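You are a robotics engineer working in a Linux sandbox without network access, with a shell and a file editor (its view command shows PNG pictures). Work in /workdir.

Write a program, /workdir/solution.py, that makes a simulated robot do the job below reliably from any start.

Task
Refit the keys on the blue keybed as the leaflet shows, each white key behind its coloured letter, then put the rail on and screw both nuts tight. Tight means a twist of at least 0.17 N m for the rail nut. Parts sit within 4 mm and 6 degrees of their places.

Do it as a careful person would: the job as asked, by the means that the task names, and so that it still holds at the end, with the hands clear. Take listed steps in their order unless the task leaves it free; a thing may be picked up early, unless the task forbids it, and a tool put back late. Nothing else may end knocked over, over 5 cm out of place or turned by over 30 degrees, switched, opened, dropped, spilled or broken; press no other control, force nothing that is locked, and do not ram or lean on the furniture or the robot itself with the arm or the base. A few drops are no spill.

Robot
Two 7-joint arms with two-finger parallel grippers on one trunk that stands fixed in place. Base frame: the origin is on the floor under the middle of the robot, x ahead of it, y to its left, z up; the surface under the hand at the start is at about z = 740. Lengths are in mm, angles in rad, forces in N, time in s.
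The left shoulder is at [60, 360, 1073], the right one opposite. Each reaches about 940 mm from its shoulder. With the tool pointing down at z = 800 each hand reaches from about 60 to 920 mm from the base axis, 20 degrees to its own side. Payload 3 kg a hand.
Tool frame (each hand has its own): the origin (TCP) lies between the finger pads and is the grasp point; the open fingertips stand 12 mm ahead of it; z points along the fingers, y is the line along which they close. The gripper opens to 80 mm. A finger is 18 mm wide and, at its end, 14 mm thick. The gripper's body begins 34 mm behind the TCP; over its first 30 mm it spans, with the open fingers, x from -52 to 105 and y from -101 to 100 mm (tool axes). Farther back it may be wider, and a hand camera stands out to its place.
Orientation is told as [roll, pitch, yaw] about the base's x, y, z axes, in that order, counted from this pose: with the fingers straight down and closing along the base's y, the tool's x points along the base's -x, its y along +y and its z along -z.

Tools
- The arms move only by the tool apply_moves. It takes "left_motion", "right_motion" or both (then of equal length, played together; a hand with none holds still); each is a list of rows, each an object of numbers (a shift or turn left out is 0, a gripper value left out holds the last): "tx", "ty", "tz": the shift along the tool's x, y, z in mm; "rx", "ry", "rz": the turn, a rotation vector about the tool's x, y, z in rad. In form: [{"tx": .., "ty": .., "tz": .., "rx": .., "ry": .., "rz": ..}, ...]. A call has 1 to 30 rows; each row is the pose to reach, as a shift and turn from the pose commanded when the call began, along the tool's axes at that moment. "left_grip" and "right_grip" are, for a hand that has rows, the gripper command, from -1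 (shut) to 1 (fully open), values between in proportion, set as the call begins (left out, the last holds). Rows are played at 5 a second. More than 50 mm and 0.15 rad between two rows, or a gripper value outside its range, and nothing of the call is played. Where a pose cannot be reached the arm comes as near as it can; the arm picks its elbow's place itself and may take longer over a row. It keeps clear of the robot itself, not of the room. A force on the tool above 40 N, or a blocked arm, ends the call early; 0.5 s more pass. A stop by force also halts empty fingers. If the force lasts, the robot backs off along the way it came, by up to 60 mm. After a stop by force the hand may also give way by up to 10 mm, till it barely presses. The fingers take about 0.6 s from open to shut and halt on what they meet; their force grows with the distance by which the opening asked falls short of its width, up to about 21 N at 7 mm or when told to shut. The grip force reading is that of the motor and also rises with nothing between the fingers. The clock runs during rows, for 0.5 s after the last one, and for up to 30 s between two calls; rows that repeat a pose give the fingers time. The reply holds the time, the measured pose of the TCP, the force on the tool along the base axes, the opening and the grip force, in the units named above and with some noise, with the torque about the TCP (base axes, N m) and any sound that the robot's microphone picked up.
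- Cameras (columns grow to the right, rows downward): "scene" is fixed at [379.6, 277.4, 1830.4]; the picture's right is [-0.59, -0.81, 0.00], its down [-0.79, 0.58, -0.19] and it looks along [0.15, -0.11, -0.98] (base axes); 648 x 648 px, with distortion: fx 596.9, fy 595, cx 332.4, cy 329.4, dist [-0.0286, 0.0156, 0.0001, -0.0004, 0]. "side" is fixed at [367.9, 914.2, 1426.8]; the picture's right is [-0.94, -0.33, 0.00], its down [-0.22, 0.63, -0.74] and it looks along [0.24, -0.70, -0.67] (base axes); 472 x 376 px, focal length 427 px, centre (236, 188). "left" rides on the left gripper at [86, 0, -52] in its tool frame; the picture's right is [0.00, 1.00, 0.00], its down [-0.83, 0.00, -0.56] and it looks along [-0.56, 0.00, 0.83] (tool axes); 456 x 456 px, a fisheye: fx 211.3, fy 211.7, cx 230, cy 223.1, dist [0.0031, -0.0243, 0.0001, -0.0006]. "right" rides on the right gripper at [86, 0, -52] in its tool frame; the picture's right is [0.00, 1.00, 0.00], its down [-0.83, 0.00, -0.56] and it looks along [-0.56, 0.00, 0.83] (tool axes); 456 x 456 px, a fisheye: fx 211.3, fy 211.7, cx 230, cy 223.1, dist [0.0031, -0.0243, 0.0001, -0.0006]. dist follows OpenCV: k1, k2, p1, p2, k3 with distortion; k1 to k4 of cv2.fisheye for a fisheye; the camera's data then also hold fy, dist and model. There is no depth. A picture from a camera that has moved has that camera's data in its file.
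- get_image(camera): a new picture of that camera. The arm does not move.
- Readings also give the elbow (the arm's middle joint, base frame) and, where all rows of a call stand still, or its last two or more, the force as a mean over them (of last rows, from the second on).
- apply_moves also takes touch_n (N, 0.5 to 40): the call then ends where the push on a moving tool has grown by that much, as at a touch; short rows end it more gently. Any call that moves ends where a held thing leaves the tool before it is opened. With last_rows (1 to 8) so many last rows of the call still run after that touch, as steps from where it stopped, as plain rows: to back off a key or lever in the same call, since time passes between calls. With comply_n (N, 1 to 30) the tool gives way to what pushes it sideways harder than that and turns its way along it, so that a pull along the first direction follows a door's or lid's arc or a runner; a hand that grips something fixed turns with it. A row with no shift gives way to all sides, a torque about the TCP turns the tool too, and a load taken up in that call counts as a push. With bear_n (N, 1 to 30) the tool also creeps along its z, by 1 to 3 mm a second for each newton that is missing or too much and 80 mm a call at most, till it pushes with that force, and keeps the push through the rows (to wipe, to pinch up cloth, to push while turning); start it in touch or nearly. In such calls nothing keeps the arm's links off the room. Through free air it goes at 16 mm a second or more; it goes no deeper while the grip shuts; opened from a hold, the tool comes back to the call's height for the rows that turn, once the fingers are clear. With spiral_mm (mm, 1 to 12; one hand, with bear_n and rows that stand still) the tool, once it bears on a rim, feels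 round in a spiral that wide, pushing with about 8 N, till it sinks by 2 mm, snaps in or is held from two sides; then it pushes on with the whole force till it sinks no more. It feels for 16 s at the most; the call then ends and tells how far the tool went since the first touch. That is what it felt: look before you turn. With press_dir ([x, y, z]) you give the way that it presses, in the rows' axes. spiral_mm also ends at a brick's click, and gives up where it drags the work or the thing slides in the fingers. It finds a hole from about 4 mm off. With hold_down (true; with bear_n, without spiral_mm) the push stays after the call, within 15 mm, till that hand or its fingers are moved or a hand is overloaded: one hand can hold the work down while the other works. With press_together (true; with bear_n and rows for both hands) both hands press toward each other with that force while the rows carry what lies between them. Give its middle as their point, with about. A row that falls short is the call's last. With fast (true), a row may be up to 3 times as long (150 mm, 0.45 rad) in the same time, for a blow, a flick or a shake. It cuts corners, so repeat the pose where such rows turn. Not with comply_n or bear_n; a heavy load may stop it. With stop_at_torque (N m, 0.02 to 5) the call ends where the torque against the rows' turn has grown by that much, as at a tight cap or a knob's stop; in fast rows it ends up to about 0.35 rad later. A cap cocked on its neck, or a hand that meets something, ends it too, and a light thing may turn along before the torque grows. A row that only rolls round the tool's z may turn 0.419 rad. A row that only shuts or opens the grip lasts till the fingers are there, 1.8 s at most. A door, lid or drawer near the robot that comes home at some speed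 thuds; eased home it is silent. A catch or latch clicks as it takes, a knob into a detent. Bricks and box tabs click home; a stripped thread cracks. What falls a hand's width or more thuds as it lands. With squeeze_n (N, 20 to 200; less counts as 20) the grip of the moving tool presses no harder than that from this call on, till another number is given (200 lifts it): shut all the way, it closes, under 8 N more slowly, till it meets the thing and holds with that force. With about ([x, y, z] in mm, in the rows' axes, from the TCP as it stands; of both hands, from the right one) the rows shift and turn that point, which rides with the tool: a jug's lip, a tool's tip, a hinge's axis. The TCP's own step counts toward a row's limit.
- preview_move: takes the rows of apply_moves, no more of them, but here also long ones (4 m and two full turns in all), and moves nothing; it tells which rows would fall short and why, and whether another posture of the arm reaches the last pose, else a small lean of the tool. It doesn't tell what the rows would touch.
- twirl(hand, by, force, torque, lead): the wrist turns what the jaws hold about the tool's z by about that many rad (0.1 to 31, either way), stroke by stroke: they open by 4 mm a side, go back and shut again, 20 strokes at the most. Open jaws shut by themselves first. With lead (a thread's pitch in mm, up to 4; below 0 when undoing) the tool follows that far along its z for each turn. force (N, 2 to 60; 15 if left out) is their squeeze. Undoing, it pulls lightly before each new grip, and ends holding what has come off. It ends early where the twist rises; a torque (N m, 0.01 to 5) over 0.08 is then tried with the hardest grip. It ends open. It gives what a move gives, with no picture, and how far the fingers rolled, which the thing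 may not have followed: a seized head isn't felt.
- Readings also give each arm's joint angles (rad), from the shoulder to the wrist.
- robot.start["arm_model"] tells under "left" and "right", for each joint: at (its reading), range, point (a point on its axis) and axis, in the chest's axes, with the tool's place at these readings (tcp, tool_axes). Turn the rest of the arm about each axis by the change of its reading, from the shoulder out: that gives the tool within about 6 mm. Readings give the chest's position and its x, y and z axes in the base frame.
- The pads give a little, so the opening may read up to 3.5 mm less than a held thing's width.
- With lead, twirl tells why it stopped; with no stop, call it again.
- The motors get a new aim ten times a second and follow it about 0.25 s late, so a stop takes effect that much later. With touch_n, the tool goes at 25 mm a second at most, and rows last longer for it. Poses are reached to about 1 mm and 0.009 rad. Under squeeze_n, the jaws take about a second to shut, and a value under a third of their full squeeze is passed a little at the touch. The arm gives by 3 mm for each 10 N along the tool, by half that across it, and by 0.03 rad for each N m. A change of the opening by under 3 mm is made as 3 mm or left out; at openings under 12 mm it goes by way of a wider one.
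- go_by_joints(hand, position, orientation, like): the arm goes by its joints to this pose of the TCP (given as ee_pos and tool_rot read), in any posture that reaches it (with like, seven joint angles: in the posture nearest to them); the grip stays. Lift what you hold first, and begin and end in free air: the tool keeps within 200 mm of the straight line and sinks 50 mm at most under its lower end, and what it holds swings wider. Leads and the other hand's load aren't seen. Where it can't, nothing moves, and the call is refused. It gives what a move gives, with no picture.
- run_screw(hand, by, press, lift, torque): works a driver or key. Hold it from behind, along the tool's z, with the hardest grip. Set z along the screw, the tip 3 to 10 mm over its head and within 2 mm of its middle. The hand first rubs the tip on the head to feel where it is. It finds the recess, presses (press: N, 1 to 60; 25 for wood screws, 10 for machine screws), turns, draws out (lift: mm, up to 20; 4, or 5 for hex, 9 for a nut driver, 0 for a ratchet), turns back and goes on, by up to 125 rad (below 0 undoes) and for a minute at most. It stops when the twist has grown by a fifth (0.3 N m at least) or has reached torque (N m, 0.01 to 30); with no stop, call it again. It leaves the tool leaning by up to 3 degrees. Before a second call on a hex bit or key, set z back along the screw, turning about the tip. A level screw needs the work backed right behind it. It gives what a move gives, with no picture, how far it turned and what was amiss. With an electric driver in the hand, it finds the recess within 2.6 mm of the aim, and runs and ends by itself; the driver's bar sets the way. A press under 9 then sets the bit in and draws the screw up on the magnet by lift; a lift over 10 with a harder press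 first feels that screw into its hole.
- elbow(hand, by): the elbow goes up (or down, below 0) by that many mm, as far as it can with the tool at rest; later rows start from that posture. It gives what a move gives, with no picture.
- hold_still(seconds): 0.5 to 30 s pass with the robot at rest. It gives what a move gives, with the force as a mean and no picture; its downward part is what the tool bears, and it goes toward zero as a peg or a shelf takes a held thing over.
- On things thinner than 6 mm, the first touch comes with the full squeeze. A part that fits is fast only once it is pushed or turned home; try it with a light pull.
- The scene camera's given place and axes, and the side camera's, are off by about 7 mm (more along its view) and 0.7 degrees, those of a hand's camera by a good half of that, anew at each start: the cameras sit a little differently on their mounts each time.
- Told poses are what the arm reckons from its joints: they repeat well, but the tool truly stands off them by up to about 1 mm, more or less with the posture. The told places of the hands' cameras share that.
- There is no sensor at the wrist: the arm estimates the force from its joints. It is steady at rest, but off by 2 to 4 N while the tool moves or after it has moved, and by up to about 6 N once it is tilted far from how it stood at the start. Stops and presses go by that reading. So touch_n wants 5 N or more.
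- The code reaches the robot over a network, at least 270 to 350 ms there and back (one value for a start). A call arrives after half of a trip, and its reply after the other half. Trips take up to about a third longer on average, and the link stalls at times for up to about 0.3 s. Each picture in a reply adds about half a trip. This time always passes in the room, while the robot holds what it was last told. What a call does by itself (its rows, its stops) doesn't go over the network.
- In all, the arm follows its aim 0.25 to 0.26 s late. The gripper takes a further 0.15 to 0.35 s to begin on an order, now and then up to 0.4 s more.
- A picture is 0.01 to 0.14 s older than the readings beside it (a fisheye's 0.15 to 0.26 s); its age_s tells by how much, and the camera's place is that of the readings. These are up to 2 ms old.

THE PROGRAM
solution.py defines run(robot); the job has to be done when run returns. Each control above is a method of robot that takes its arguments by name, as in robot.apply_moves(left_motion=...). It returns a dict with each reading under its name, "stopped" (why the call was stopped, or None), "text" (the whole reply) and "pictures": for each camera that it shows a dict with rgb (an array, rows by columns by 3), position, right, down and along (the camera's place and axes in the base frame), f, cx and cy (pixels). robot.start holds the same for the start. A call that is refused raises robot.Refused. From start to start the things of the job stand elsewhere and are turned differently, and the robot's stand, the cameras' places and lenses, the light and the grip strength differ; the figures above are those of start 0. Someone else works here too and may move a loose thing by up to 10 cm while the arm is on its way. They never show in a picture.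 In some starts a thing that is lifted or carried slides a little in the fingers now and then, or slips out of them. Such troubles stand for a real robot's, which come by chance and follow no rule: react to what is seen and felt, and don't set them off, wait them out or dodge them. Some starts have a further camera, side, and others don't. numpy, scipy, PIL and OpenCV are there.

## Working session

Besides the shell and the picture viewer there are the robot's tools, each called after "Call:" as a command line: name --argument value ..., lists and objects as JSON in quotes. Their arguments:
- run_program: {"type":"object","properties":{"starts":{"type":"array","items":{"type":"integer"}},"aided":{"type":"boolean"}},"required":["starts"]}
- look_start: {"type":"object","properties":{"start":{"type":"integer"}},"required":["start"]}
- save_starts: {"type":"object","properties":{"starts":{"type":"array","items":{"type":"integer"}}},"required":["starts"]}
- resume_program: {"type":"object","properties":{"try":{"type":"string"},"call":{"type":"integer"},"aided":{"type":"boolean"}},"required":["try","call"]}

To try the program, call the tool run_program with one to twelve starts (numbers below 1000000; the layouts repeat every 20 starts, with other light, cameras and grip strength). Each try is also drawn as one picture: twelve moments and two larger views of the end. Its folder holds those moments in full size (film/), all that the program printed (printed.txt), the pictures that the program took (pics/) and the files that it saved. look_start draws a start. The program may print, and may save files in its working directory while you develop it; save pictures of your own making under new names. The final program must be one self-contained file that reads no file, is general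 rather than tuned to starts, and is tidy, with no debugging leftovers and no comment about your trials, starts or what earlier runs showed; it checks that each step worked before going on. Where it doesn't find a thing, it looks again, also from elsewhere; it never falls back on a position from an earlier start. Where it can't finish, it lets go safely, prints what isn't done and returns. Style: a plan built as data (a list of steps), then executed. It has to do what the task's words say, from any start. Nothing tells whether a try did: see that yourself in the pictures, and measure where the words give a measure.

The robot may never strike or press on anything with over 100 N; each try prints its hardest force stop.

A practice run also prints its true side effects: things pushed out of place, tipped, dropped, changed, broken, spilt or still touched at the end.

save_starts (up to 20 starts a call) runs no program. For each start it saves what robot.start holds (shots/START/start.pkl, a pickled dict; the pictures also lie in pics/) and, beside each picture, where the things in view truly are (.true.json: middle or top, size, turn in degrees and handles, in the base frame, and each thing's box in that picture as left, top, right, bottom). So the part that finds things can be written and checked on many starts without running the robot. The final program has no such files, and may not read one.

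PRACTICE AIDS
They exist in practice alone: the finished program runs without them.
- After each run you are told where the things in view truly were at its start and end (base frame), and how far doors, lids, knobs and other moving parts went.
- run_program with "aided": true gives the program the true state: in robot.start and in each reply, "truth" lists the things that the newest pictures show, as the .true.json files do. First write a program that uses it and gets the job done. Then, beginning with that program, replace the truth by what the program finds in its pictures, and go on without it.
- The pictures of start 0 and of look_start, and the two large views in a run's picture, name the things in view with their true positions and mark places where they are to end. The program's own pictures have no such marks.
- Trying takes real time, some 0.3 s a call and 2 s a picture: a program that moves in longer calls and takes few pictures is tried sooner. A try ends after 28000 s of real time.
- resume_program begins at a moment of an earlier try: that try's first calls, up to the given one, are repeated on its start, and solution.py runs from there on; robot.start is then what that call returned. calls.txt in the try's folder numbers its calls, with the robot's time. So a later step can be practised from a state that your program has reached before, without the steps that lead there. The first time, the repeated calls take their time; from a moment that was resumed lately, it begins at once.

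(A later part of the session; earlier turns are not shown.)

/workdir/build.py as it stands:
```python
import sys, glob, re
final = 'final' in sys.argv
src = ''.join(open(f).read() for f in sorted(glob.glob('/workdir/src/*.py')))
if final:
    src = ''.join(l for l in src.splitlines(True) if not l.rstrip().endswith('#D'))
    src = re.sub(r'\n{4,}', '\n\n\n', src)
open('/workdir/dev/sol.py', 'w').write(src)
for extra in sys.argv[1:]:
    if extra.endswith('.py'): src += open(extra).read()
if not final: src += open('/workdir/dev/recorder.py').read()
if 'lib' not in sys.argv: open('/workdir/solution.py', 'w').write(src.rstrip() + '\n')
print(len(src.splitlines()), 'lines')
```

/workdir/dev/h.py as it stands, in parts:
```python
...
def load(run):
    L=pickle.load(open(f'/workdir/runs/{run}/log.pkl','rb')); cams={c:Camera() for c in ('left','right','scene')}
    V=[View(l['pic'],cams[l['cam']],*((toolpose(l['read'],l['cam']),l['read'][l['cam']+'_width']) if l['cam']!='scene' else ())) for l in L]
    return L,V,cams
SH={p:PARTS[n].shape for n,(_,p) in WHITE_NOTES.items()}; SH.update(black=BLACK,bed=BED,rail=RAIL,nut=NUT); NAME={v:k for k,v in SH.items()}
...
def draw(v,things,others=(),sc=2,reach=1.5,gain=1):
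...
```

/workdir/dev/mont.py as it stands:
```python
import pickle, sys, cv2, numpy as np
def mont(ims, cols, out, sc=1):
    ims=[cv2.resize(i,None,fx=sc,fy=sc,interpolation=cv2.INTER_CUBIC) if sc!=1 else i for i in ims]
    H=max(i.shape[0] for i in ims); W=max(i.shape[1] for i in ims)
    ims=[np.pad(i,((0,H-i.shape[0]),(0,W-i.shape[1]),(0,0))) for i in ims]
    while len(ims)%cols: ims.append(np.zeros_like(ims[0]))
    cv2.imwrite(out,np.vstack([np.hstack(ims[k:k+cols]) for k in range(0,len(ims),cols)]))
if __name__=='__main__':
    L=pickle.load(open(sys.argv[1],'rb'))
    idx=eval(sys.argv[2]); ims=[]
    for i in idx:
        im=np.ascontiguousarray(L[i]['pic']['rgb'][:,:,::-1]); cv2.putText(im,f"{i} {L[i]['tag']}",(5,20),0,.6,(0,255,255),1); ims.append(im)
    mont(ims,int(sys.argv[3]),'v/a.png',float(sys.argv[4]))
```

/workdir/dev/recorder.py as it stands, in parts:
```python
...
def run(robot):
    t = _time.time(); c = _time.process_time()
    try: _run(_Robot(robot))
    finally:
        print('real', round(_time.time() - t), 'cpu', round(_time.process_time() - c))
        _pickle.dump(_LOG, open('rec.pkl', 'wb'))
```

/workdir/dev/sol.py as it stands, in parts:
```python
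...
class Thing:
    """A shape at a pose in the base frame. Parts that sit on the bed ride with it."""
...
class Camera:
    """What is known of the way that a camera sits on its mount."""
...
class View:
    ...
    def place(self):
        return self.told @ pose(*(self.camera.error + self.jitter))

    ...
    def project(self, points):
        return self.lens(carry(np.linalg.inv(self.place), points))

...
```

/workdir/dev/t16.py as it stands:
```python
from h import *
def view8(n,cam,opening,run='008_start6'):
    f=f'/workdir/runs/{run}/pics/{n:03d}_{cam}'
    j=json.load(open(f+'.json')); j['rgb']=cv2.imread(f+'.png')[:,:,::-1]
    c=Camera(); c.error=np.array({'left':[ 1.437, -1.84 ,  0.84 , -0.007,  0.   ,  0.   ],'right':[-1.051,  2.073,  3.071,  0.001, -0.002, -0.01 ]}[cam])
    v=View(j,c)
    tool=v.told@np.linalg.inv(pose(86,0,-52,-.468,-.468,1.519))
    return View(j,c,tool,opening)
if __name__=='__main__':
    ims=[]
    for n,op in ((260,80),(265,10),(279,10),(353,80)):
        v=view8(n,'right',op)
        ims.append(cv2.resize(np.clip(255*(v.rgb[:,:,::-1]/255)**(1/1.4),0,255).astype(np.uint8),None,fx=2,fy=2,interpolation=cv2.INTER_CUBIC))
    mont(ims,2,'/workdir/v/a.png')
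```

Call:
run_program --starts '[6,19]' --aided true

```text
start 6: the program ran to its end; ended at 766 s after 544 calls; force stops 0; side effects: kb nut1 is still touched; picture: runs/009_start6/film.png
truly, at the start (base frame, mm): blue keybed middle [626.0, 61.0, 781.0], turned -90.0 degrees; red dot key middle [570.0, -227.0, 759.0], turned -90.0 degrees; black key middle [596.0, 421.0, 764.0], turned -90.0 degrees; orange dot key middle [570.0, 374.0, 759.0], turned -90.0 degrees; black key middle [596.0, -180.0, 764.0], turned -90.0 degrees; yellow dot key middle [570.0, 233.0, 759.0], turned -90.0 degrees; green dot key middle [570.0, -367.0, 759.0], turned -90.0 degrees; black key middle [596.0, 280.0, 764.0], turned -90.0 degrees; teal dot key middle [570.0, 468.0, 759.0], turned -90.0 degrees; black key middle [596.0, -321.0, 764.0], turned -90.0 degrees; blue dot key middle [570.0, -133.0, 759.0], turned -90.0 degrees; black key middle [730.0, -194.0, 764.0], turned 0.0 degrees; purple dot key middle [570.0, -274.0, 759.0], turned -90.0 degrees; pink dot key middle [570.0, 327.0, 759.0], turned -90.0 degrees; key rail middle [730.0, 350.0, 763.0], turned -90.0 degrees; rail nut middle [730.0, -310.0, 756.0], turned -90.0 degrees
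truly, at the end (base frame, mm): blue keybed middle [626.0, 61.0, 781.0], turned -89.0 degrees; red dot key middle [570.0, -227.0, 759.0], turned -90.0 degrees; black key middle [596.0, 421.0, 764.0], turned -90.0 degrees; orange dot key middle [633.0, 119.0, 777.0], turned -89.0 degrees; black key middle [596.0, -180.0, 764.0], turned -90.0 degrees; yellow dot key middle [570.0, 233.0, 759.0], turned -90.0 degrees; green dot key middle [570.0, -367.0, 759.0], turned -90.0 degrees; black key middle [658.0, 65.0, 782.0], turned -89.0 degrees; teal dot key middle [570.0, 468.0, 759.0], turned -90.0 degrees; black key middle [596.0, -321.0, 764.0], turned -90.0 degrees; blue dot key middle [570.0, -133.0, 759.0], turned -90.0 degrees; black key middle [730.0, -194.0, 764.0], turned 0.0 degrees; purple dot key middle [570.0, -274.0, 759.0], turned -90.0 degrees; pink dot key middle [570.0, 327.0, 759.0], turned -90.0 degrees; key rail middle [708.0, 61.0, 805.0], turned 90.0 degrees; rail nut middle [730.0, -310.0, 756.0], turned -90.0 degrees
-0.22  0.53  1.23  0.   -0.01 -0.  ] miss [0.4 0.5 1.6] bed 0.78
  pick right moved [ 0.25  1.06  0.31  0.   -0.    0.  ] match 0.66 hold [  0.     0.   -16.82  -0.19  -0.19  -1.56] spare 163
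  held [ 0.  0.  0.  0. -0. -0.] 0.45 bed [-0.62 -0.01  0.61  0.   -0.   -0.  ] 0.7
trouble the part is not to be seen in the fingers
  held [ 0.  0.  0.  0. -0. -0.] 0.45 bed [-0.    0.08  0.13  0.   -0.    0.  ] 0.66
trouble the part is not to be seen in the fingers
  held [ 0.  0.  0.  0. -0. -0.] 0.46 bed [-0.02 -0.03 -0.02  0.   -0.   -0.  ] 0.69
trouble the part is not to be seen in the fingers
  held [ 0.  0.  0.  0. -0. -0.] 0.45 bed [-0.03 -0.    0.07  0.   -0.   -0.  ] 0.68
trouble the part is not to be seen in the fingers
  held [ 0.  0.  0.  0. -0. -0.] 0.49 bed [ 0.01 -0.03 -0.04  0.   -0.    0.  ] 0.69
trouble the part is not to be seen in the fingers
  held [ 0.  0.  0.  0. -0. -0.] 0.45 bed [-0.07 -0.04  0.04  0.   -0.   -0.  ] 0.7
trouble the part is not to be seen in the fingers
  held [ 0.  0.  0.  0. -0. -0.] 0.47 bed [ 0.03  0.02  0.05  0.   -0.    0.  ] 0.7
trouble the part is not to be seen in the fingers
  held [ 0.  0.  0.  0. -0. -0.] 0.46 bed [ 0.1   0.06  0.03  0.   -0.   -0.  ] 0.67
trouble the part is not to be seen in the fingers
  held [ 0.  0.  0.  0. -0. -0.] 0.46 bed [-0.   -0.03  0.03  0.   -0.   -0.  ] 0.7
trouble the part is not to be seen in the fingers
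  held [ 0.  0.  0.  0. -0. -0.] 0.49 bed [-0.   -0.1  -0.01  0.   -0.   -0.  ] 0.68
trouble the part is not to be seen in the fingers
  held [ 0.  0.  0.  0. -0. -0.] 0.45 bed [-0.    0.03 -0.01  0.   -0.    0.  ] 0.69
trouble the part is not to be seen in the fingers
  held [-0.41 -2.26  2.02  0.02 -0.   -0.  ] 0.5 bed [ 0.02 -0.02  0.06  0.   -0.   -0.  ] 0.69
  held [ 0.  0.  0. -0. -0.  0.] 0.47 bed [ 0.    0.15  0.06 -0.    0.   -0.  ] 0.69
trouble the part is not to be seen in the fingers
  held [ 0.  0.  0. -0. -0.  0.] 0.49 bed [ 0.02 -0.12  0.01 -0.   -0.   -0.  ] 0.68
trouble the part is not to be seen in the fingers
  held [ 0.08 -0.72 -0.1  -0.    0.    0.  ] 0.52 bed [-0.04 -0.12 -0.25 -0.   -0.    0.  ] 0.68
  STOP right [710.4 170.8 838.7] stopped in row 2 (right hand): the force on the tool changed by as much as was asked; the commanded pose now lies on the row's line, as far along as the tool got [-0.1, 0.7, 3.2]
  held [ 0.  0.  0.  0. -0. -0.] 0.49 bed [ 0.03 -0.19 -0.08 -0.   -0.   -0.  ] 0.69
trouble the part is not to be seen in the fingers
real 1021 cpu 95

start 19: the program crashed; ended at 98 s after 35 calls; force stops 0; side effects: none; picture: runs/009_start19/film.png
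truly, at the start (base frame, mm): blue keybed middle [601.0, 149.0, 781.0], turned -97.0 degrees; red dot key middle [514.0, -130.0, 759.0], turned -91.0 degrees; black key middle [546.0, 520.0, 764.0], turned -90.0 degrees; orange dot key middle [520.0, 473.0, 759.0], turned -90.0 degrees; black key middle [540.0, -84.0, 764.0], turned -91.0 degrees; yellow dot key middle [520.0, 332.0, 759.0], turned -90.0 degrees; green dot key middle [500.0, -286.0, 759.0], turned -113.0 degrees; black key middle [546.0, 379.0, 764.0], turned -90.0 degrees; teal dot key middle [520.0, 567.0, 759.0], turned -90.0 degrees; black key middle [538.0, -225.0, 764.0], turned -91.0 degrees; blue dot key middle [515.0, -36.0, 759.0], turned -91.0 degrees; black key middle [674.0, -101.0, 764.0], turned -1.0 degrees; purple dot key middle [513.0, -177.0, 759.0], turned -91.0 degrees; pink dot key middle [520.0, 426.0, 759.0], turned -90.0 degrees; key rail middle [680.0, 450.0, 763.0], turned -90.0 degrees; rail nut middle [672.0, -217.0, 756.0], turned -91.0 degrees
truly, at the end (base frame, mm): blue keybed middle [601.0, 149.0, 781.0], turned -97.0 degrees; red dot key middle [514.0, -130.0, 759.0], turned -91.0 degrees; black key middle [546.0, 520.0, 764.0], turned -90.0 degrees; orange dot key middle [600.0, 292.0, 754.0], turned 90.0 degrees; black key middle [540.0, -84.0, 764.0], turned -91.0 degrees; yellow dot key middle [520.0, 332.0, 759.0], turned -90.0 degrees; green dot key middle [500.0, -286.0, 759.0], turned -113.0 degrees; black key middle [546.0, 379.0, 764.0], turned -90.0 degrees; teal dot key middle [520.0, 567.0, 759.0], turned -90.0 degrees; black key middle [538.0, -225.0, 764.0], turned -91.0 degrees; blue dot key middle [515.0, -36.0, 759.0], turned -91.0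 degrees; black key middle [674.0, -101.0, 764.0], turned -1.0 degrees; purple dot key middle [513.0, -177.0, 759.0], turned -91.0 degrees; pink dot key middle [520.0, 426.0, 759.0], turned -90.0 degrees; key rail middle [680.0, 450.0, 763.0], turned -90.0 degrees; rail nut middle [672.0, -217.0, 756.0], turned -91.0 degrees
4, 334, 750, 0.58)]
found white [(619, 328, 749, 0.25), (615, -34, 750, 0.35), (540, -33, 750, 0.29)]
found white [(520, 568, 749, 0.98), (437, 495, 749, 0.58), (463, 497, 749, 0.51), (374, 570, 748, 0.66)]
found white [(516, -36, 750, 0.95), (538, 425, 749, 0.2)]
found white [(513, -177, 750, 0.97), (520, 427, 749, 0.3), (508, -150, 749, 0.55)]
found white [(520, 427, 749, 0.98), (457, 497, 744, 0.52), (444, 498, 745, 0.53)]
found black [(546, 380, 749, 0.65), (546, 380, 749, 0.88), (545, 521, 749, 0.63), (546, 521, 749, 0.91), (880, 68, 746, 0.0), (880, 68, 746, 0.0), (663, 393, 739, 0.2), (665, 397, 735, 0.22), (860, 65, 751, 0.25), (857, 68, 756, 0.67), (260, 395, 754, 0.36), (260, 395, 754, 0.41), (659, 497, 743, 0.19), (661, 496, 740, 0.22)]
found rail [(680, 450, 757, 0.84), (682, 384, 756, 0.23), (354, 591, 747, 0.17)]
found nut [(671, -271, 749, 0.66), (673, -216, 749, 0.63)]
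survey [601.  149.5 739.8] -1.693 [array([-1.35, -1.92,  3.06, -0.  ,  0.01, -0.  ]), array([0.62, 1.26, 0.81, 0.  , 0.  , 0.01])] missing ['white', 'black', 'black']
  pick left moved [ 0.19  0.5  -0.27  0.   -0.   -0.  ] match 0.97 hold [  0.    10.   -23.5    0.     0.    -1.57] spare 231
  STOP left [608.8 249.3 854.7] stopped in row 12 (left hand): the held thing left the tool; the commanded pose is now the measured one [-1.2, -0.1, 0.5]
real 116 cpu 34
Traceback (most recent call last):
  File "solution.py", line 1298, in run
    try: _run(_Robot(robot))
         ~~~~^^^^^^^^^^^^^^^
  File "solution.py", line 1241, in run
    job.bring(bench.bed.place @ hover)
    ~~~~~~~~~^^^^^^^^^^^^^^^^^^^^^^^^^
  File "solution.py", line 965, in bring
    arm.move(at_height(arm.place, z), at_height(tools[0], z), *tools, pace=30)
    ~~~~~~~~^^^^^^^^^^^^^^^^^^^^^^^^^^^^^^^^^^^^^^^^^^^^^^^^^^^^^^^^^^^^^^^^^^
  File "solution.py", line 721, in move
    if not self.play(way[:20] + way[-1:] * (len(way) <= 20), opening):
           ~~~~~~~~~^^^^^^^^^^^^^^^^^^^^^^^^^^^^^^^^^^^^^^^^^^^^^^^^^
  File "solution.py", line 712, in play
    self.read(self.robot.apply_moves(**options))
    ~~~~~~~~~^^^^^^^^^^^^^^^^^^^^^^^^^^^^^^^^^^^
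  File "solution.py", line 672, in read
    raise Slipped('the part slipped out of the fingers')
<run_path>.Slipped: the part slipped out of the fingers
```

```bash
cd /workdir; grep -E "TRY|seated|down|pick" runs/009_start6/printed.txt | cut -c1-200; cut -c1-330 runs/009_start19/printed.txt | head -14
```

```text
  pick left moved [-0.25  0.27 -0.14  0.   -0.   -0.  ] match 0.97 hold [  0.    10.   -23.5    0.     0.    -1.57] spare 210
TRY D 0 0 left 0.7 F [1.0, 0.7, -2.3] [0.0, 0.06, 0.2] at [ 0.37 -0.24  7.62  0.   -0.   -0.  ]
TRY D 0.7 0 left 1.0 F [-1.8, 0.1, -1.3] [0.17, -0.33, -0.01] at [ 0.23 -0.29  7.32 -0.    0.    0.01]
TRY D -0.7 0 left 1.0 F [-0.5, -2.8, -1.0] [0.21, -0.08, 0.1] at [ 0.05  0.29  8.33 -0.   -0.    0.01]
TRY D 1.4 0 left 1.1 F [0.8, 2.5, -1.6] [-0.02, -0.09, 0.08] at [ 0.49 -0.1   8.33  0.   -0.   -0.  ]
TRY D -1.4 0 left 0.8 F [-1.2, -2.6, -0.7] [0.07, -0.09, 0.17] at [-0.4  -0.62  7.18 -0.01 -0.   -0.  ]
TRY D 2.2 0 left 9.0 F [-1.7, 2.3, -0.2] [0.08, -0.34, 0.12] at [ 1.69  0.05 16.46  0.01  0.    0.01]
TRY D -2.2 0 left 4.4 F [-1.5, -2.3, -1.9] [0.08, -0.13, 0.03] at [-0.64 -0.25 12.14  0.   -0.   -0.01]
TRY D 0 1.5 left 3.5 F [-0.8, -1.0, -1.9] [0.23, -0.08, -0.02] at [ 0.19  0.93 11.6  -0.   -0.01 -0.  ]
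TRY D 0 -1.5 left 0.7 F [2.2, -1.2, -1.5] [0.26, 0.07, 0.11] at [ 0.4  -1.14  8.24  0.   -0.   -0.  ]
TRY D 0 2.5 left 8.9 F [0.0, -0.9, -2.8] [0.22, -0.15, 0.2] at [ 0.98  2.44 16.69  0.01 -0.    0.  ]
TRY D 0 -2.5 left 5.2 F [3.0, 0.7, -1.3] [-0.01, 0.05, 0.0] at [ 0.15 -2.15 13.08  0.01 -0.    0.  ]
TRY D 0 3.5 left 10.5 F [0.3, 0.2, 0.5] [0.06, -0.06, 0.03] at [ 0.56  3.52 18.35  0.01  0.    0.  ]
TRY D 0 -3.5 left 5.5 F [1.8, 0.8, -1.9] [0.05, -0.18, 0.09] at [-0.33 -2.15 13.24  0.01 -0.   -0.  ]
  down: rise 10.5 left 0.9 miss [0.7 0.4 0.6] F [-0.2, 0.4, -2.0]
  seated True 0.97 [ 0.06  0.54 -0.03  0.01 -0.    0.  ] miss [0.3 0.6 1. ] bed 0.84
  pick left moved [-0.05 -0.01 -0.39 -0.    0.   -0.  ] match 0.73 hold [  0.     3.   -34.1    0.     0.    -1.57] spare 193
TRY F sharp 0 0 left 0.3 F [-0.3, -0.4, -0.5] [-0.09, -0.1, -0.04] at [ 0.01 -0.14  6.92  0.01  0.    0.  ]
TRY F sharp 0.7 0 left 0.7 F [0.2, 2.0, -0.3] [0.22, 0.01, 0.26] at [ 0.79  0.45  7.58  0.   -0.   -0.  ]
TRY F sharp -0.7 0 left 1.2 F [-0.3, -0.8, -0.4] [0.19, -0.12, 0.11] at [-0.22 -0.78  7.6  -0.    0.   -0.  ]
TRY F sharp 1.4 0 left 0.9 F [-1.6, -0.5, -1.4] [0.29, -0.17, 0.21] at [ 0.6  -0.12  8.53  0.   -0.    0.  ]
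TRY F sharp -1.4 0 left 3.8 F [-1.3, -4.1, -2.5] [0.13, -0.14, 0.06] at [-0.48 -0.4  11.84  0.01  0.   -0.01]
TRY F sharp 2.2 0 left 1.6 F [0.3, 2.6, -1.1] [0.19, -0.07, 0.07] at [ 0.75 -0.42  7.88  0.01 -0.   -0.  ]
TRY F sharp -2.2 0 left 9.3 F [0.6, -3.1, -2.6] [0.15, -0.08, -0.1] at [-1.68  1.84 16.16  0.02 -0.01 -0.01]
TRY F sharp 0 1.5 left 0.7 F [-1.1, -0.1, -0.9] [0.11, -0.09, 0.03] at [ 0.22  1.26  6.89  0.01 -0.    0.  ]
TRY F sharp 0 -1.5 left 0.7 F [3.0, -1.2, -0.3] [0.14, -0.01, 0.05] at [-0.17 -0.74  7.39  0.01 -0.   -0.  ]
TRY F sharp 0 2.5 left 3.6 F [-0.9, -0.9, -2.5] [0.14, -0.14, 0.11] at [ 0.44  1.29 11.6  -0.01  0.01  0.  ]
TRY F sharp 0 -2.5 left 2.0 F [5.3, -1.5, -1.3] [0.0, -0.21, 0.02] at [-0.16 -1.02  9.11  0.   -0.   -0.  ]
TRY F sharp 0 3.5 left 9.6 F [-1.1, -0.4, -1.3] [0.05, 0.01, 0.14] at [ 0.27  3.76 17.06  0.03 -0.   -0.  ]
TRY F sharp 0 -3.5 left 8.8 F [1.4, -0.2, -3.0] [0.13, -0.01, 0.04] at [ 0.24 -2.9  17.24  0.02  0.    0.01]
  down: rise 10.3 left 0.7 miss [0.2 0.6 0.1] F [0.9, -0.3, -1.3]
  seated True 0.73 [-0.03 -0.79  0.7  -0.01 -0.01  0.  ] miss [0.4 0.8 1.5] bed 0.83
  pick left moved [-0.1  -0.52 -0.16  0.    0.   -0.  ] match 0.95 hold [  0.     0.   -14.5    0.     0.    -1.57] spare 49
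TRY rail 0 0 left 0.5 F [-0.1, 1.4, -2.2] [-0.04, 0.03, 0.01] at [-0.17  0.23 10.01  0.    0.   -0.  ]
TRY rail 0.7 0 left 14.9 F [-1.0, -1.2, -2.0] [0.28, -0.15, 0.02] at [ 0.59  1.07 24.63  0.   -0.    0.  ]
TRY rail -0.7 0 left 0.7 F [0.8, -0.5, -2.1] [0.06, -0.03, 0.11] at [-0.14  0.25 10.16  0.    0.    0.  ]
TRY rail 1.4 0 left 15.0 F [0.0, 0.5, -0.4] [-0.12, 0.05, 0.17] at [-0.62  1.77 25.17  0.01 -0.    0.  ]
TRY rail -1.4 0 left 0.4 F [0.5, -0.3, -2.9] [0.09, 0.08, 0.12] at [ 0.33 -0.8  10.22 -0.   -0.01 -0.  ]
TRY rail 2.2 0 left 15.2 F [-1.1, -1.3, -1.0] [0.11, -0.12, 0.13] at [-0.68  2.59 25.38  0.01  0.    0.  ]
TRY rail -2.2 0 left 1.1 F [2.1, -0.2, -2.6] [0.09, 0.22, 0.13] at [ 0.11 -0.55 10.19  0.01  0.01 -0.  ]
TRY rail 0 1.5 left 14.7 F [1.0, 1.9, -1.5] [-0.04, 0.3, 0.16] at [-0.51  0.68 24.87  0.01  0.01 -0.  ]
TRY rail 0 -1.5 left 0.7 F [-1.5, -1.4, -1.4] [0.18, -0.2, 0.1] at [ 1.33 -0.    8.81 -0.01  0.   -0.  ]
TRY rail 0 2.5 left 15.8 F [-0.8, -0.2, -1.2] [0.13, -0.06, 0.11] at [-3.49  0.74 25.57  0.01  0.   -0.  ]
TRY rail 0 -2.5 left 15.3 F [0.3, 1.1, -0.1] [-0.13, -0.09, -0.06] at [ 2.44  0.69 25.51  0.01  0.   -0.01]
TRY rail 0 3.5 left 15.4 F [-0.9, -0.5, -1.7] [-0.02, -0.05, 0.04] at [-3.45  0.98 25.47  0.01  0.   -0.01]
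TRY rail 0 -3.5 left 15.3 F [-0.2, 0.8, 0.1] [-0.12, -0.02, 0.08] at [ 3.28  0.11 25.71  0.01  0.    0.  ]
  down: rise 0 left 26.2 miss [ 0.7  0.4 26. ] F [-1.2, 0.5, -1.5]
  down: rise 0 left 3.8 miss [0.7 0.4 2.5] F [-2.1, -0.1, -1.8]
  down: rise 0 left 3.8 miss [0.7 0.5 2.3] F [-1.0, 0.2, -1.1]
  seated True 0.62 [-0.22  0.53  1.23  0.   -0.01 -0.  ] miss [0.4 0.5 1.6] bed 0.78
  pick right moved [ 0.25  1.06  0.31  0.   -0.    0.  ] match 0.66 hold [  0.     0.   -16.82  -0.19  -0.19  -1.56] spare 163
find the keybed and the parts 0 0
bed [601.1 149.7 740.1] 0.79
found white [(514, -130, 750, 0.98), (506, -161, 750, 0.57), (503, -89, 750, 0.56), (368, -127, 749, 0.64)]
found white [(519, 474, 749, 0.96), (492, -36, 750, 0.27), (479, -274, 749, 0.3), (493, 330, 748, 0.22)]
found white [(520, 333, 749, 0.92), (453, 405, 749, 0.49), (501, 382, 749, 0.51), (374, 334, 750, 0.58)]
found white [(619, 328, 749, 0.25), (615, -34, 750, 0.35), (540, -33, 750, 0.29)]
found white [(520, 568, 749, 0.98), (437, 495, 749, 0.58), (463, 497, 749, 0.51), (374, 570, 748, 0.66)]
found white [(516, -36, 750, 0.95), (538, 425, 749, 0.2)]
found white [(513, -177, 750, 0.97), (520, 427, 749, 0.3), (508, -150, 749, 0.55)]
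found white [(520, 427, 749, 0.98), (457, 497, 744, 0.52), (444, 498, 745, 0.53)]
found black [(546, 380, 749, 0.65), (546, 380, 749, 0.88), (545, 521, 749, 0.63), (546, 521, 749, 0.91), (880, 68, 746, 0.0), (880, 68, 746, 0.0), (663, 393, 739, 0.2), (665, 397, 735, 0.22), (860, 65, 751, 0.25), (857, 68, 756, 0.67), (260, 395, 754, 0.36), (260, 395, 754, 0.41), (659, 497, 743, 0.19), (661, 496, 740, 0.22)]
found rail [(680, 450, 757, 0.84), (682, 384, 756, 0.23), (354, 591, 747, 0.17)]
found nut [(671, -271, 749, 0.66), (673, -216, 749, 0.63)]
survey [601.  149.5 739.8] -1.693 [array([-1.35, -1.92,  3.06, -0.  ,  0.01, -0.  ]), array([0.62, 1.26, 0.81, 0.  , 0.  , 0.01])] missing ['white', 'black', 'black']
```

View /workdir/runs/009_start19/film.png

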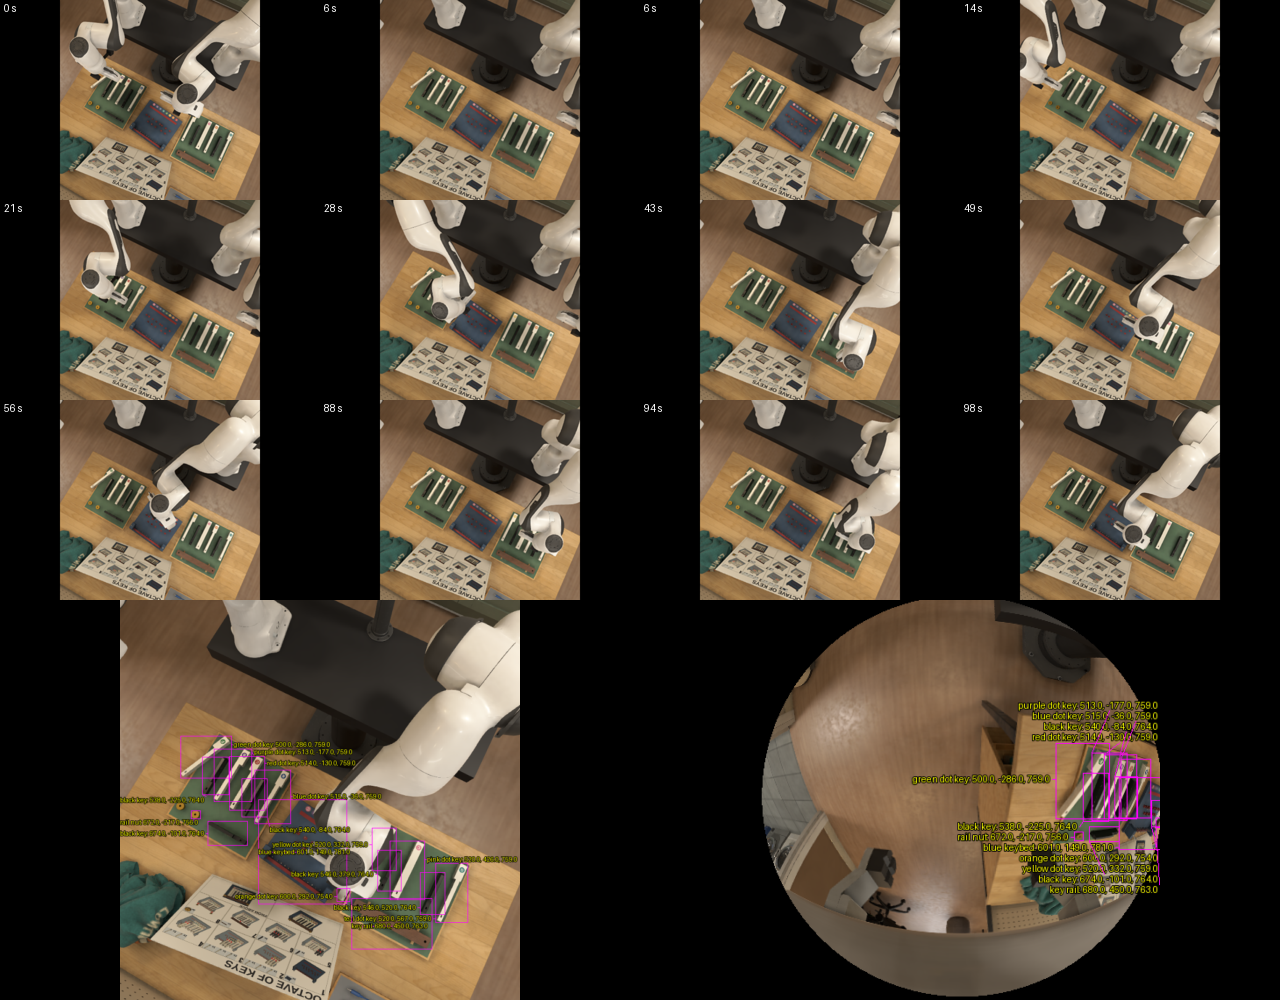

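```bash
cd /workdir
cat >> dev/h.py <<'E'
def undump(d):
    t=Thing(SH[d[0]],d[1]); t.riders=[(SH[s],p) for s,p in d[2]]; t.match=d[3]; t.name=d[0]; return t
class Rec:
    def __init__(s,run):
        s.run=run; s.log=pickle.load(open(f'/workdir/runs/{run}/rec.pkl','rb')); s.tracks=s.log['tracks']
        s.files=[f[:-4] for f in sorted(glob.glob(f'/workdir/runs/{run}/pics/*.png'),key=lambda f:int(f.split('/')[-1].split('_')[0])) if '/000_' not in f]
        s.cams={c:Camera() for c in ('left','right','scene')}
    def view(s,i,error=None):
        m=s.log['views'][i]; f=s.files[m['n']-1]; j=json.load(open(f+'.json')); j['rgb']=cv2.imread(f+'.png')[:,:,::-1]
        name=f.split('_')[-1]
        if error is None: c=s.cams[name]
        else: c=Camera(); c.error=error
        v=View(j,c,m['tool'],m['opening']); v.truth=m['truth']; v.name=name; v.file=f; return v
    def case(s,k):
        c=s.tracks[k]
        return undump(c['thing']),[undump(o) for o in c['others']],[s.view(i,e) for i,e in zip(c['views'],c['errors'])],c
def bright(v,sc=1,gain=1.0): return cv2.resize(np.clip(255*(v.rgb[:,:,::-1]/255)**(1/gain),0,255).astype(np.uint8),None,fx=sc,fy=sc,interpolation=cv2.INTER_CUBIC)
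E
cat > dev/t17.py <<'E'
from h import *
r=Rec('009_start19'); V=[r.view(i) for i in range(1,13)]
mont([bright(v) for v in V],4,'/workdir/v/a.png')
print(V[0].truth[:3])
E
cd dev && python3 t17.py
```

```text
[{'name': 'blue keybed', 'centre': [601.0, 149.0, 781.0], 'size': [240.0, 215.0, 83.0], 'yaw': -97.0, 'tilt': 0, 'foot_top_z': [740.0, 823.0]}, {'name': 'red dot key', 'centre': [514.0, -130.0, 759.0], 'size': [22.0, 180.0, 20.0], 'yaw': -91.0, 'tilt': 0, 'foot_top_z': [749.0, 769.0]}, {'name': 'black key', 'centre': [546.0, 520.0, 764.0], 'size': [12.0, 128.0, 31.0], 'yaw': -90.0, 'tilt': 0, 'foot_top_z': [749.0, 780.0]}]
```

View /workdir/v/a.png

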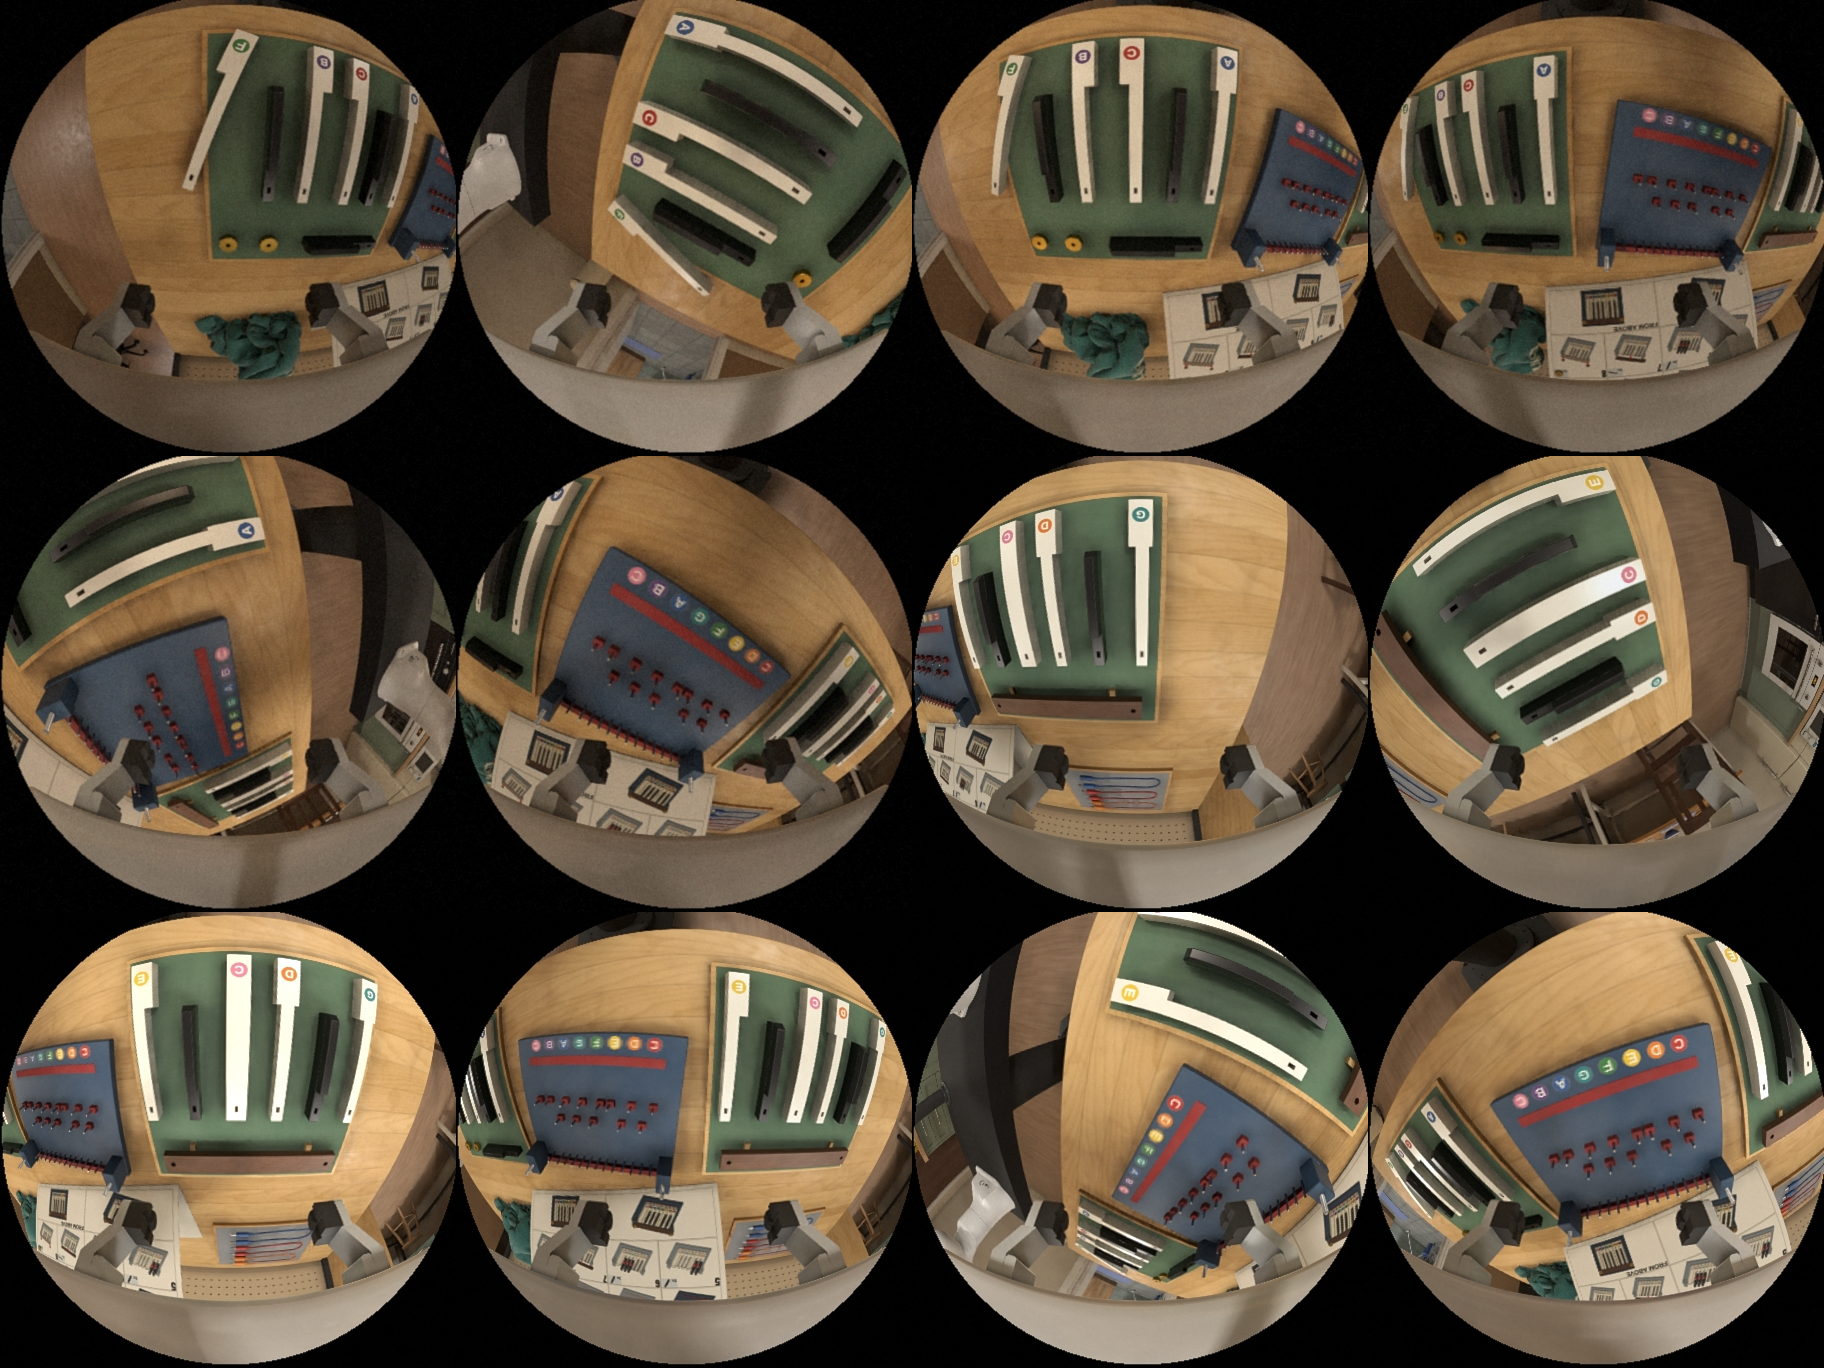

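```bash
cd /workdir && cat > dev/t18.py <<'E'
from h import *
from t16 import view8
def surveys():
    for s in (0,1,7,13,14,17):
        L,V,c=load(f'006_start{s}')
        for l,v in zip(L,V): v.name=l['cam']; v.truth=l.get('truth')
        yield f'006_{s}',[v for v in V if v.tool is not None]
    for run in sorted(glob.glob('/workdir/runs/*/rec.pkl')):
        r=Rec(run.split('/')[-2]); yield r.run,[r.view(i) for i in range(1,13)]
if __name__=='__main__':
  for name,V in surveys():
    for cam in ('left','right'):
        vs=[v for v in V if v.name==cam]
        px=np.vstack([v.rgb[40:300,60:400].reshape(-1,3) for v in vs]); lv=px.mean(1)
        a,b=np.percentile(lv,[96,99]); w=px[(lv>=a)&(lv<=b)].mean(0)
        body=np.vstack([v.rgb[395:430,180:280].reshape(-1,3) for v in vs]).mean(0)
        t=-np.diff(np.log(px+6),axis=1); mat=np.median(px[(t[:,0]<-.12)&(t[:,1]>.2)],axis=0); wood=np.median(px[(t[:,0]>.15)&(t[:,1]>.35)&(lv>80)],axis=0);bed=np.median(px[(t[:,0]<-.08)&(t[:,1]<-.08)],axis=0)
        print(name,cam,len(vs),'white',w.round(),'body',body.round(),'mat',mat,'wood',wood,'bed',bed)
E
cd dev && python3 t18.py; cat t15.py
```

```text
006_0 left 6 white [255. 255. 253.] body [171. 155. 126.] mat [106. 125.  94.] wood [223. 179. 113.] bed [ 86. 102. 115.]
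006_0 right 6 white [250. 236. 195.] body [166. 146. 112.] mat [103. 120.  80.] wood [197. 149.  84.] bed [ 88. 106. 120.]
006_1 left 6 white [247. 242. 210.] body [139. 125. 100.] mat [ 88. 103.  74.] wood [193. 152.  92.] bed [69. 84. 93.]
006_1 right 6 white [246. 238. 205.] body [158. 146. 124.] mat [80. 95. 71.] wood [187. 149.  92.] bed [ 78.  93. 104.]
006_7 left 6 white [241. 229. 200.] body [135. 123. 103.] mat [77. 90. 68.] wood [177. 140.  88.] bed [60. 70. 79.]
006_7 right 6 white [204. 189. 161.] body [125. 116.  97.] mat [64. 75. 55.] wood [150. 115.  70.] bed [45. 52. 58.]
006_13 left 6 white [250. 237. 207.] body [123. 107.  86.] mat [86. 99. 74.] wood [193. 150.  92.] bed [71. 83. 94.]
006_13 right 6 white [233. 221. 189.] body [137. 123. 101.] mat [76. 90. 66.] wood [181. 142.  86.] bed [71. 85. 95.]
006_14 left 6 white [253. 250. 234.] body [128. 112.  92.] mat [ 90. 105.  82.] wood [192. 152.  97.] bed [70. 81. 93.]
006_14 right 6 white [222. 215. 193.] body [125. 116. 100.] mat [75. 91. 70.] wood [172. 137.  87.] bed [70. 84. 99.]
006_17 left 6 white [243. 241. 228.] body [131. 118.  97.] mat [ 90. 107.  81.] wood [200. 161. 103.] bed [ 77.  92. 104.]
006_17 right 6 white [229. 221. 198.] body [145. 133. 113.] mat [82. 97. 72.] wood [188. 148.  93.] bed [ 81.  94. 107.]
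009_start19 left 6 white [248. 241. 220.] body [145. 131. 113.] mat [80. 94. 74.] wood [190. 150.  97.] bed [75. 86. 99.]
009_start19 right 6 white [195. 175. 148.] body [121. 106.  90.] mat [60. 70. 49.] wood [140. 103.  62.] bed [54. 61. 68.]
009_start6 left 6 white [255. 253. 224.] body [150. 136. 112.] mat [ 91. 106.  78.] wood [201. 157.  96.] bed [ 78.  92. 103.]
009_start6 right 6 white [230. 210. 183.] body [140. 124. 107.] mat [81. 94. 70.] wood [176. 133.  83.] bed [71. 81. 93.]
from h import *
for st in eval(sys.argv[1]):
    L,V,cams=load(f'006_start{st}'); V=V[:12]
    T=truth_things([t for l in L for t in l['truth']]); t0=time.time()
    B=Bench(); b=T[0].place[:2,3]+(10,-15)
    B.find_bed(V,b,200,True); print(time.time()-t0,[cams[c].error for c in ('left','right')])
    B.find_loose(V,b-(300,620),b+(270,620)); print(time.time()-t0)
    B.calibrate(V); print(time.time()-t0,[cams[c].error for c in ('left','right')],[NAME[s] for s in B.missing()])
    for t in B.things:
        o=min((offset(u.place,t.place) for u in T if u.shape is t.shape),key=lambda o:np.hypot(o[0],o[1])); print('  ',NAME[t.shape],o,round(t.match,2))
```

```bash
cd /workdir && python3 - <<'E'
import sys; sys.path.insert(0,'dev')
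from mont import mont
import cv2
mont([cv2.resize(cv2.imread(f'shots/{s}/pics/000_scene.png'),(324,324),interpolation=cv2.INTER_AREA) for s in range(20)],5,'v/a.png')
E
```

```text
(no output)
```

View /workdir/v/a.png

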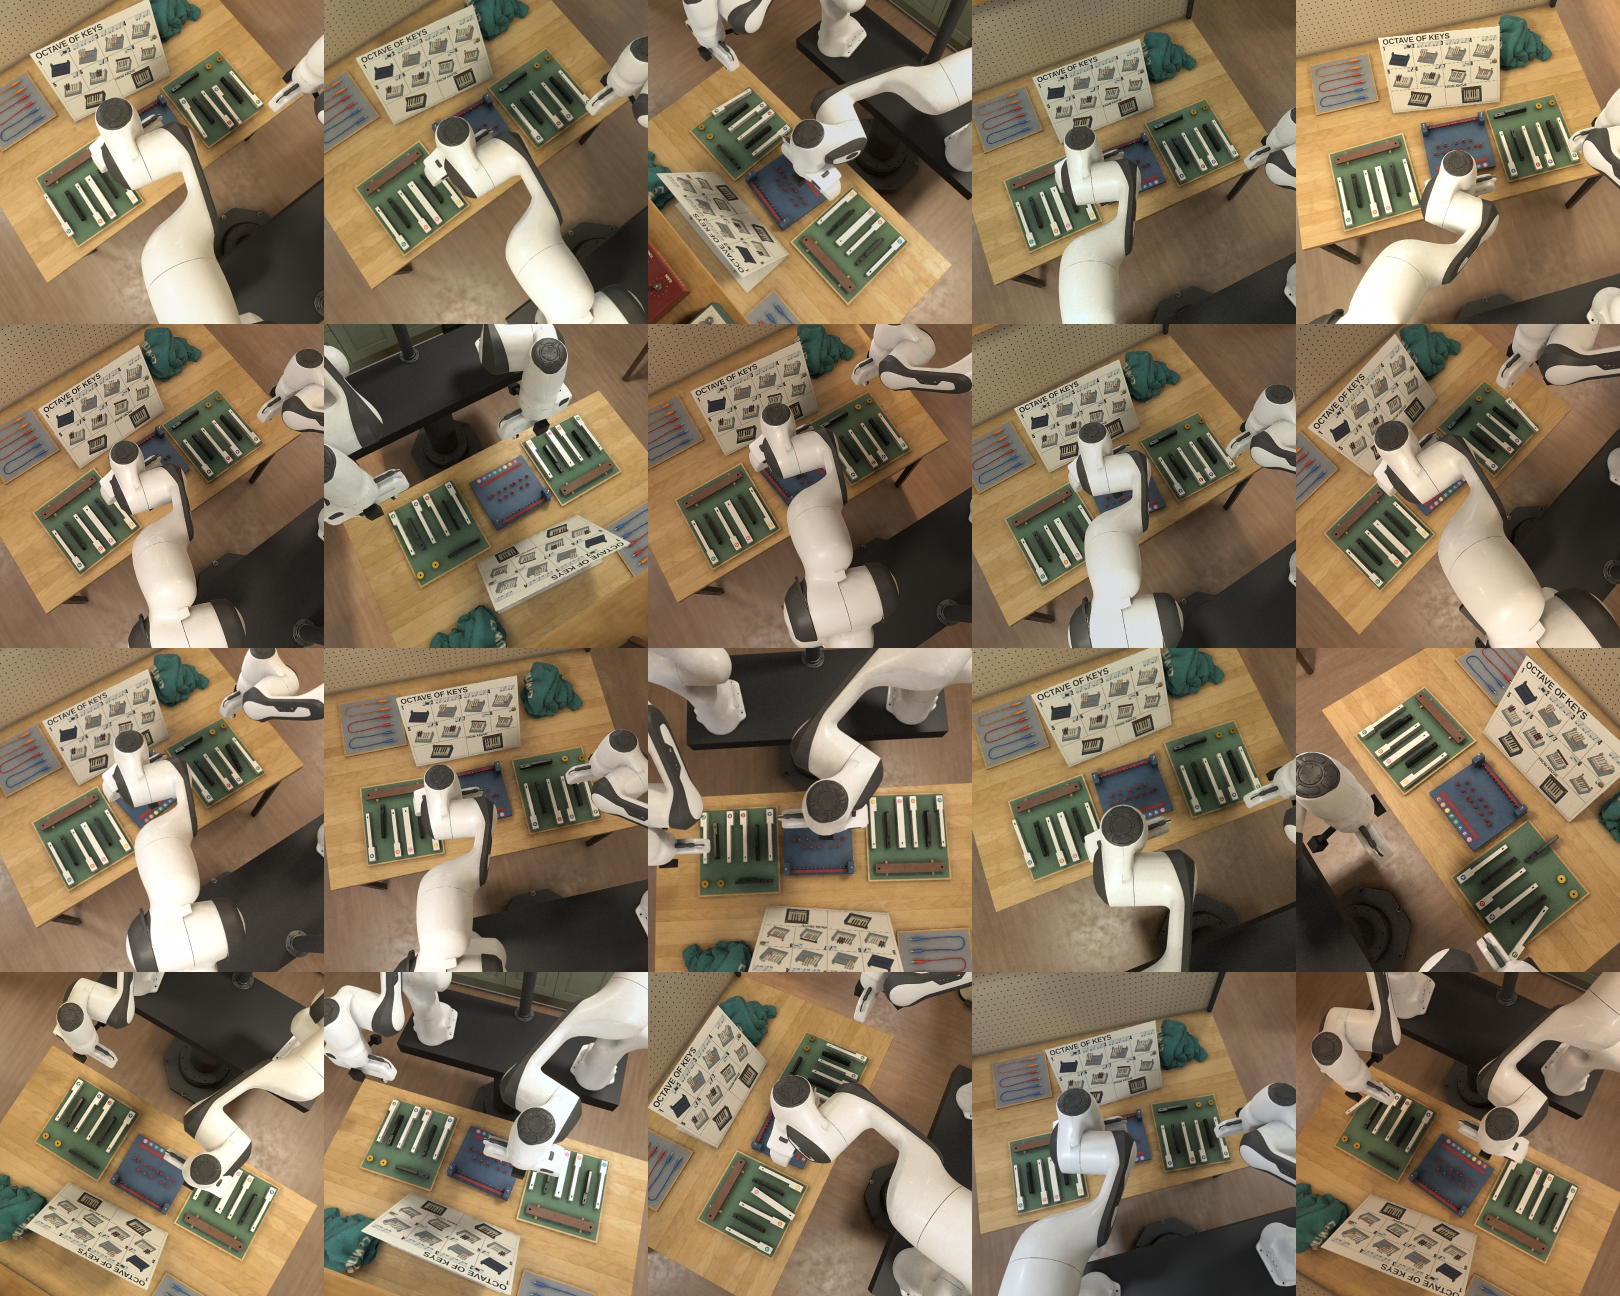

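```bash
cd /workdir && cat > dev/t19.py <<'E'
from h import *
r=Rec('009_start6')
ks=[k for k,c in enumerate(r.tracks) if c['thing'][0]=='nut']
print(ks)
ims=[]
for k in (ks[0],ks[1],ks[-1]):
    t,o,vs,c=r.case(k); v=vs[0]; t=undump(c['after'])
    p=v.project(t.place[:3,3][None]+[0,0,10])[0].round().astype(int); S=6; H=50
    print(c['by'],t.place[:3,3],[x for x in v.truth if 'nut' in x['name']])
    for im in (bright(v,S),draw(v,[t],o,sc=S)):
        ims.append(im[max(0,(p[1]-H))*S:(p[1]+H)*S,(p[0]-H)*S:(p[0]+H)*S])
mont(ims[0::2]+ims[1::2],3,'/workdir/v/a.png')
E
cd dev && python3 t19.py
```

```text
[265, 266, 268, 270, 272, 274, 276, 278, 280, 282, 284, 286, 288, 290, 292, 294, 296]
pick [ 735.258 -372.317  747.829] [{'name': 'rail nut', 'centre': [730.0, -310.0, 756.0], 'size': [24.0, 24.0, 14.0], 'yaw': -90.0, 'tilt': 0, 'foot_top_z': [749.0, 763.0]}]
see_held [707.382 169.473 828.83 ] [{'name': 'rail nut', 'centre': [730.0, -310.0, 756.0], 'size': [24.0, 24.0, 14.0], 'yaw': -90.0, 'tilt': 0, 'foot_top_z': [749.0, 763.0]}]
see_held [706.972 169.04  823.729] [{'name': 'rail nut', 'centre': [730.0, -310.0, 756.0], 'size': [24.0, 24.0, 14.0], 'yaw': -90.0, 'tilt': 0, 'foot_top_z': [749.0, 763.0]}]
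```

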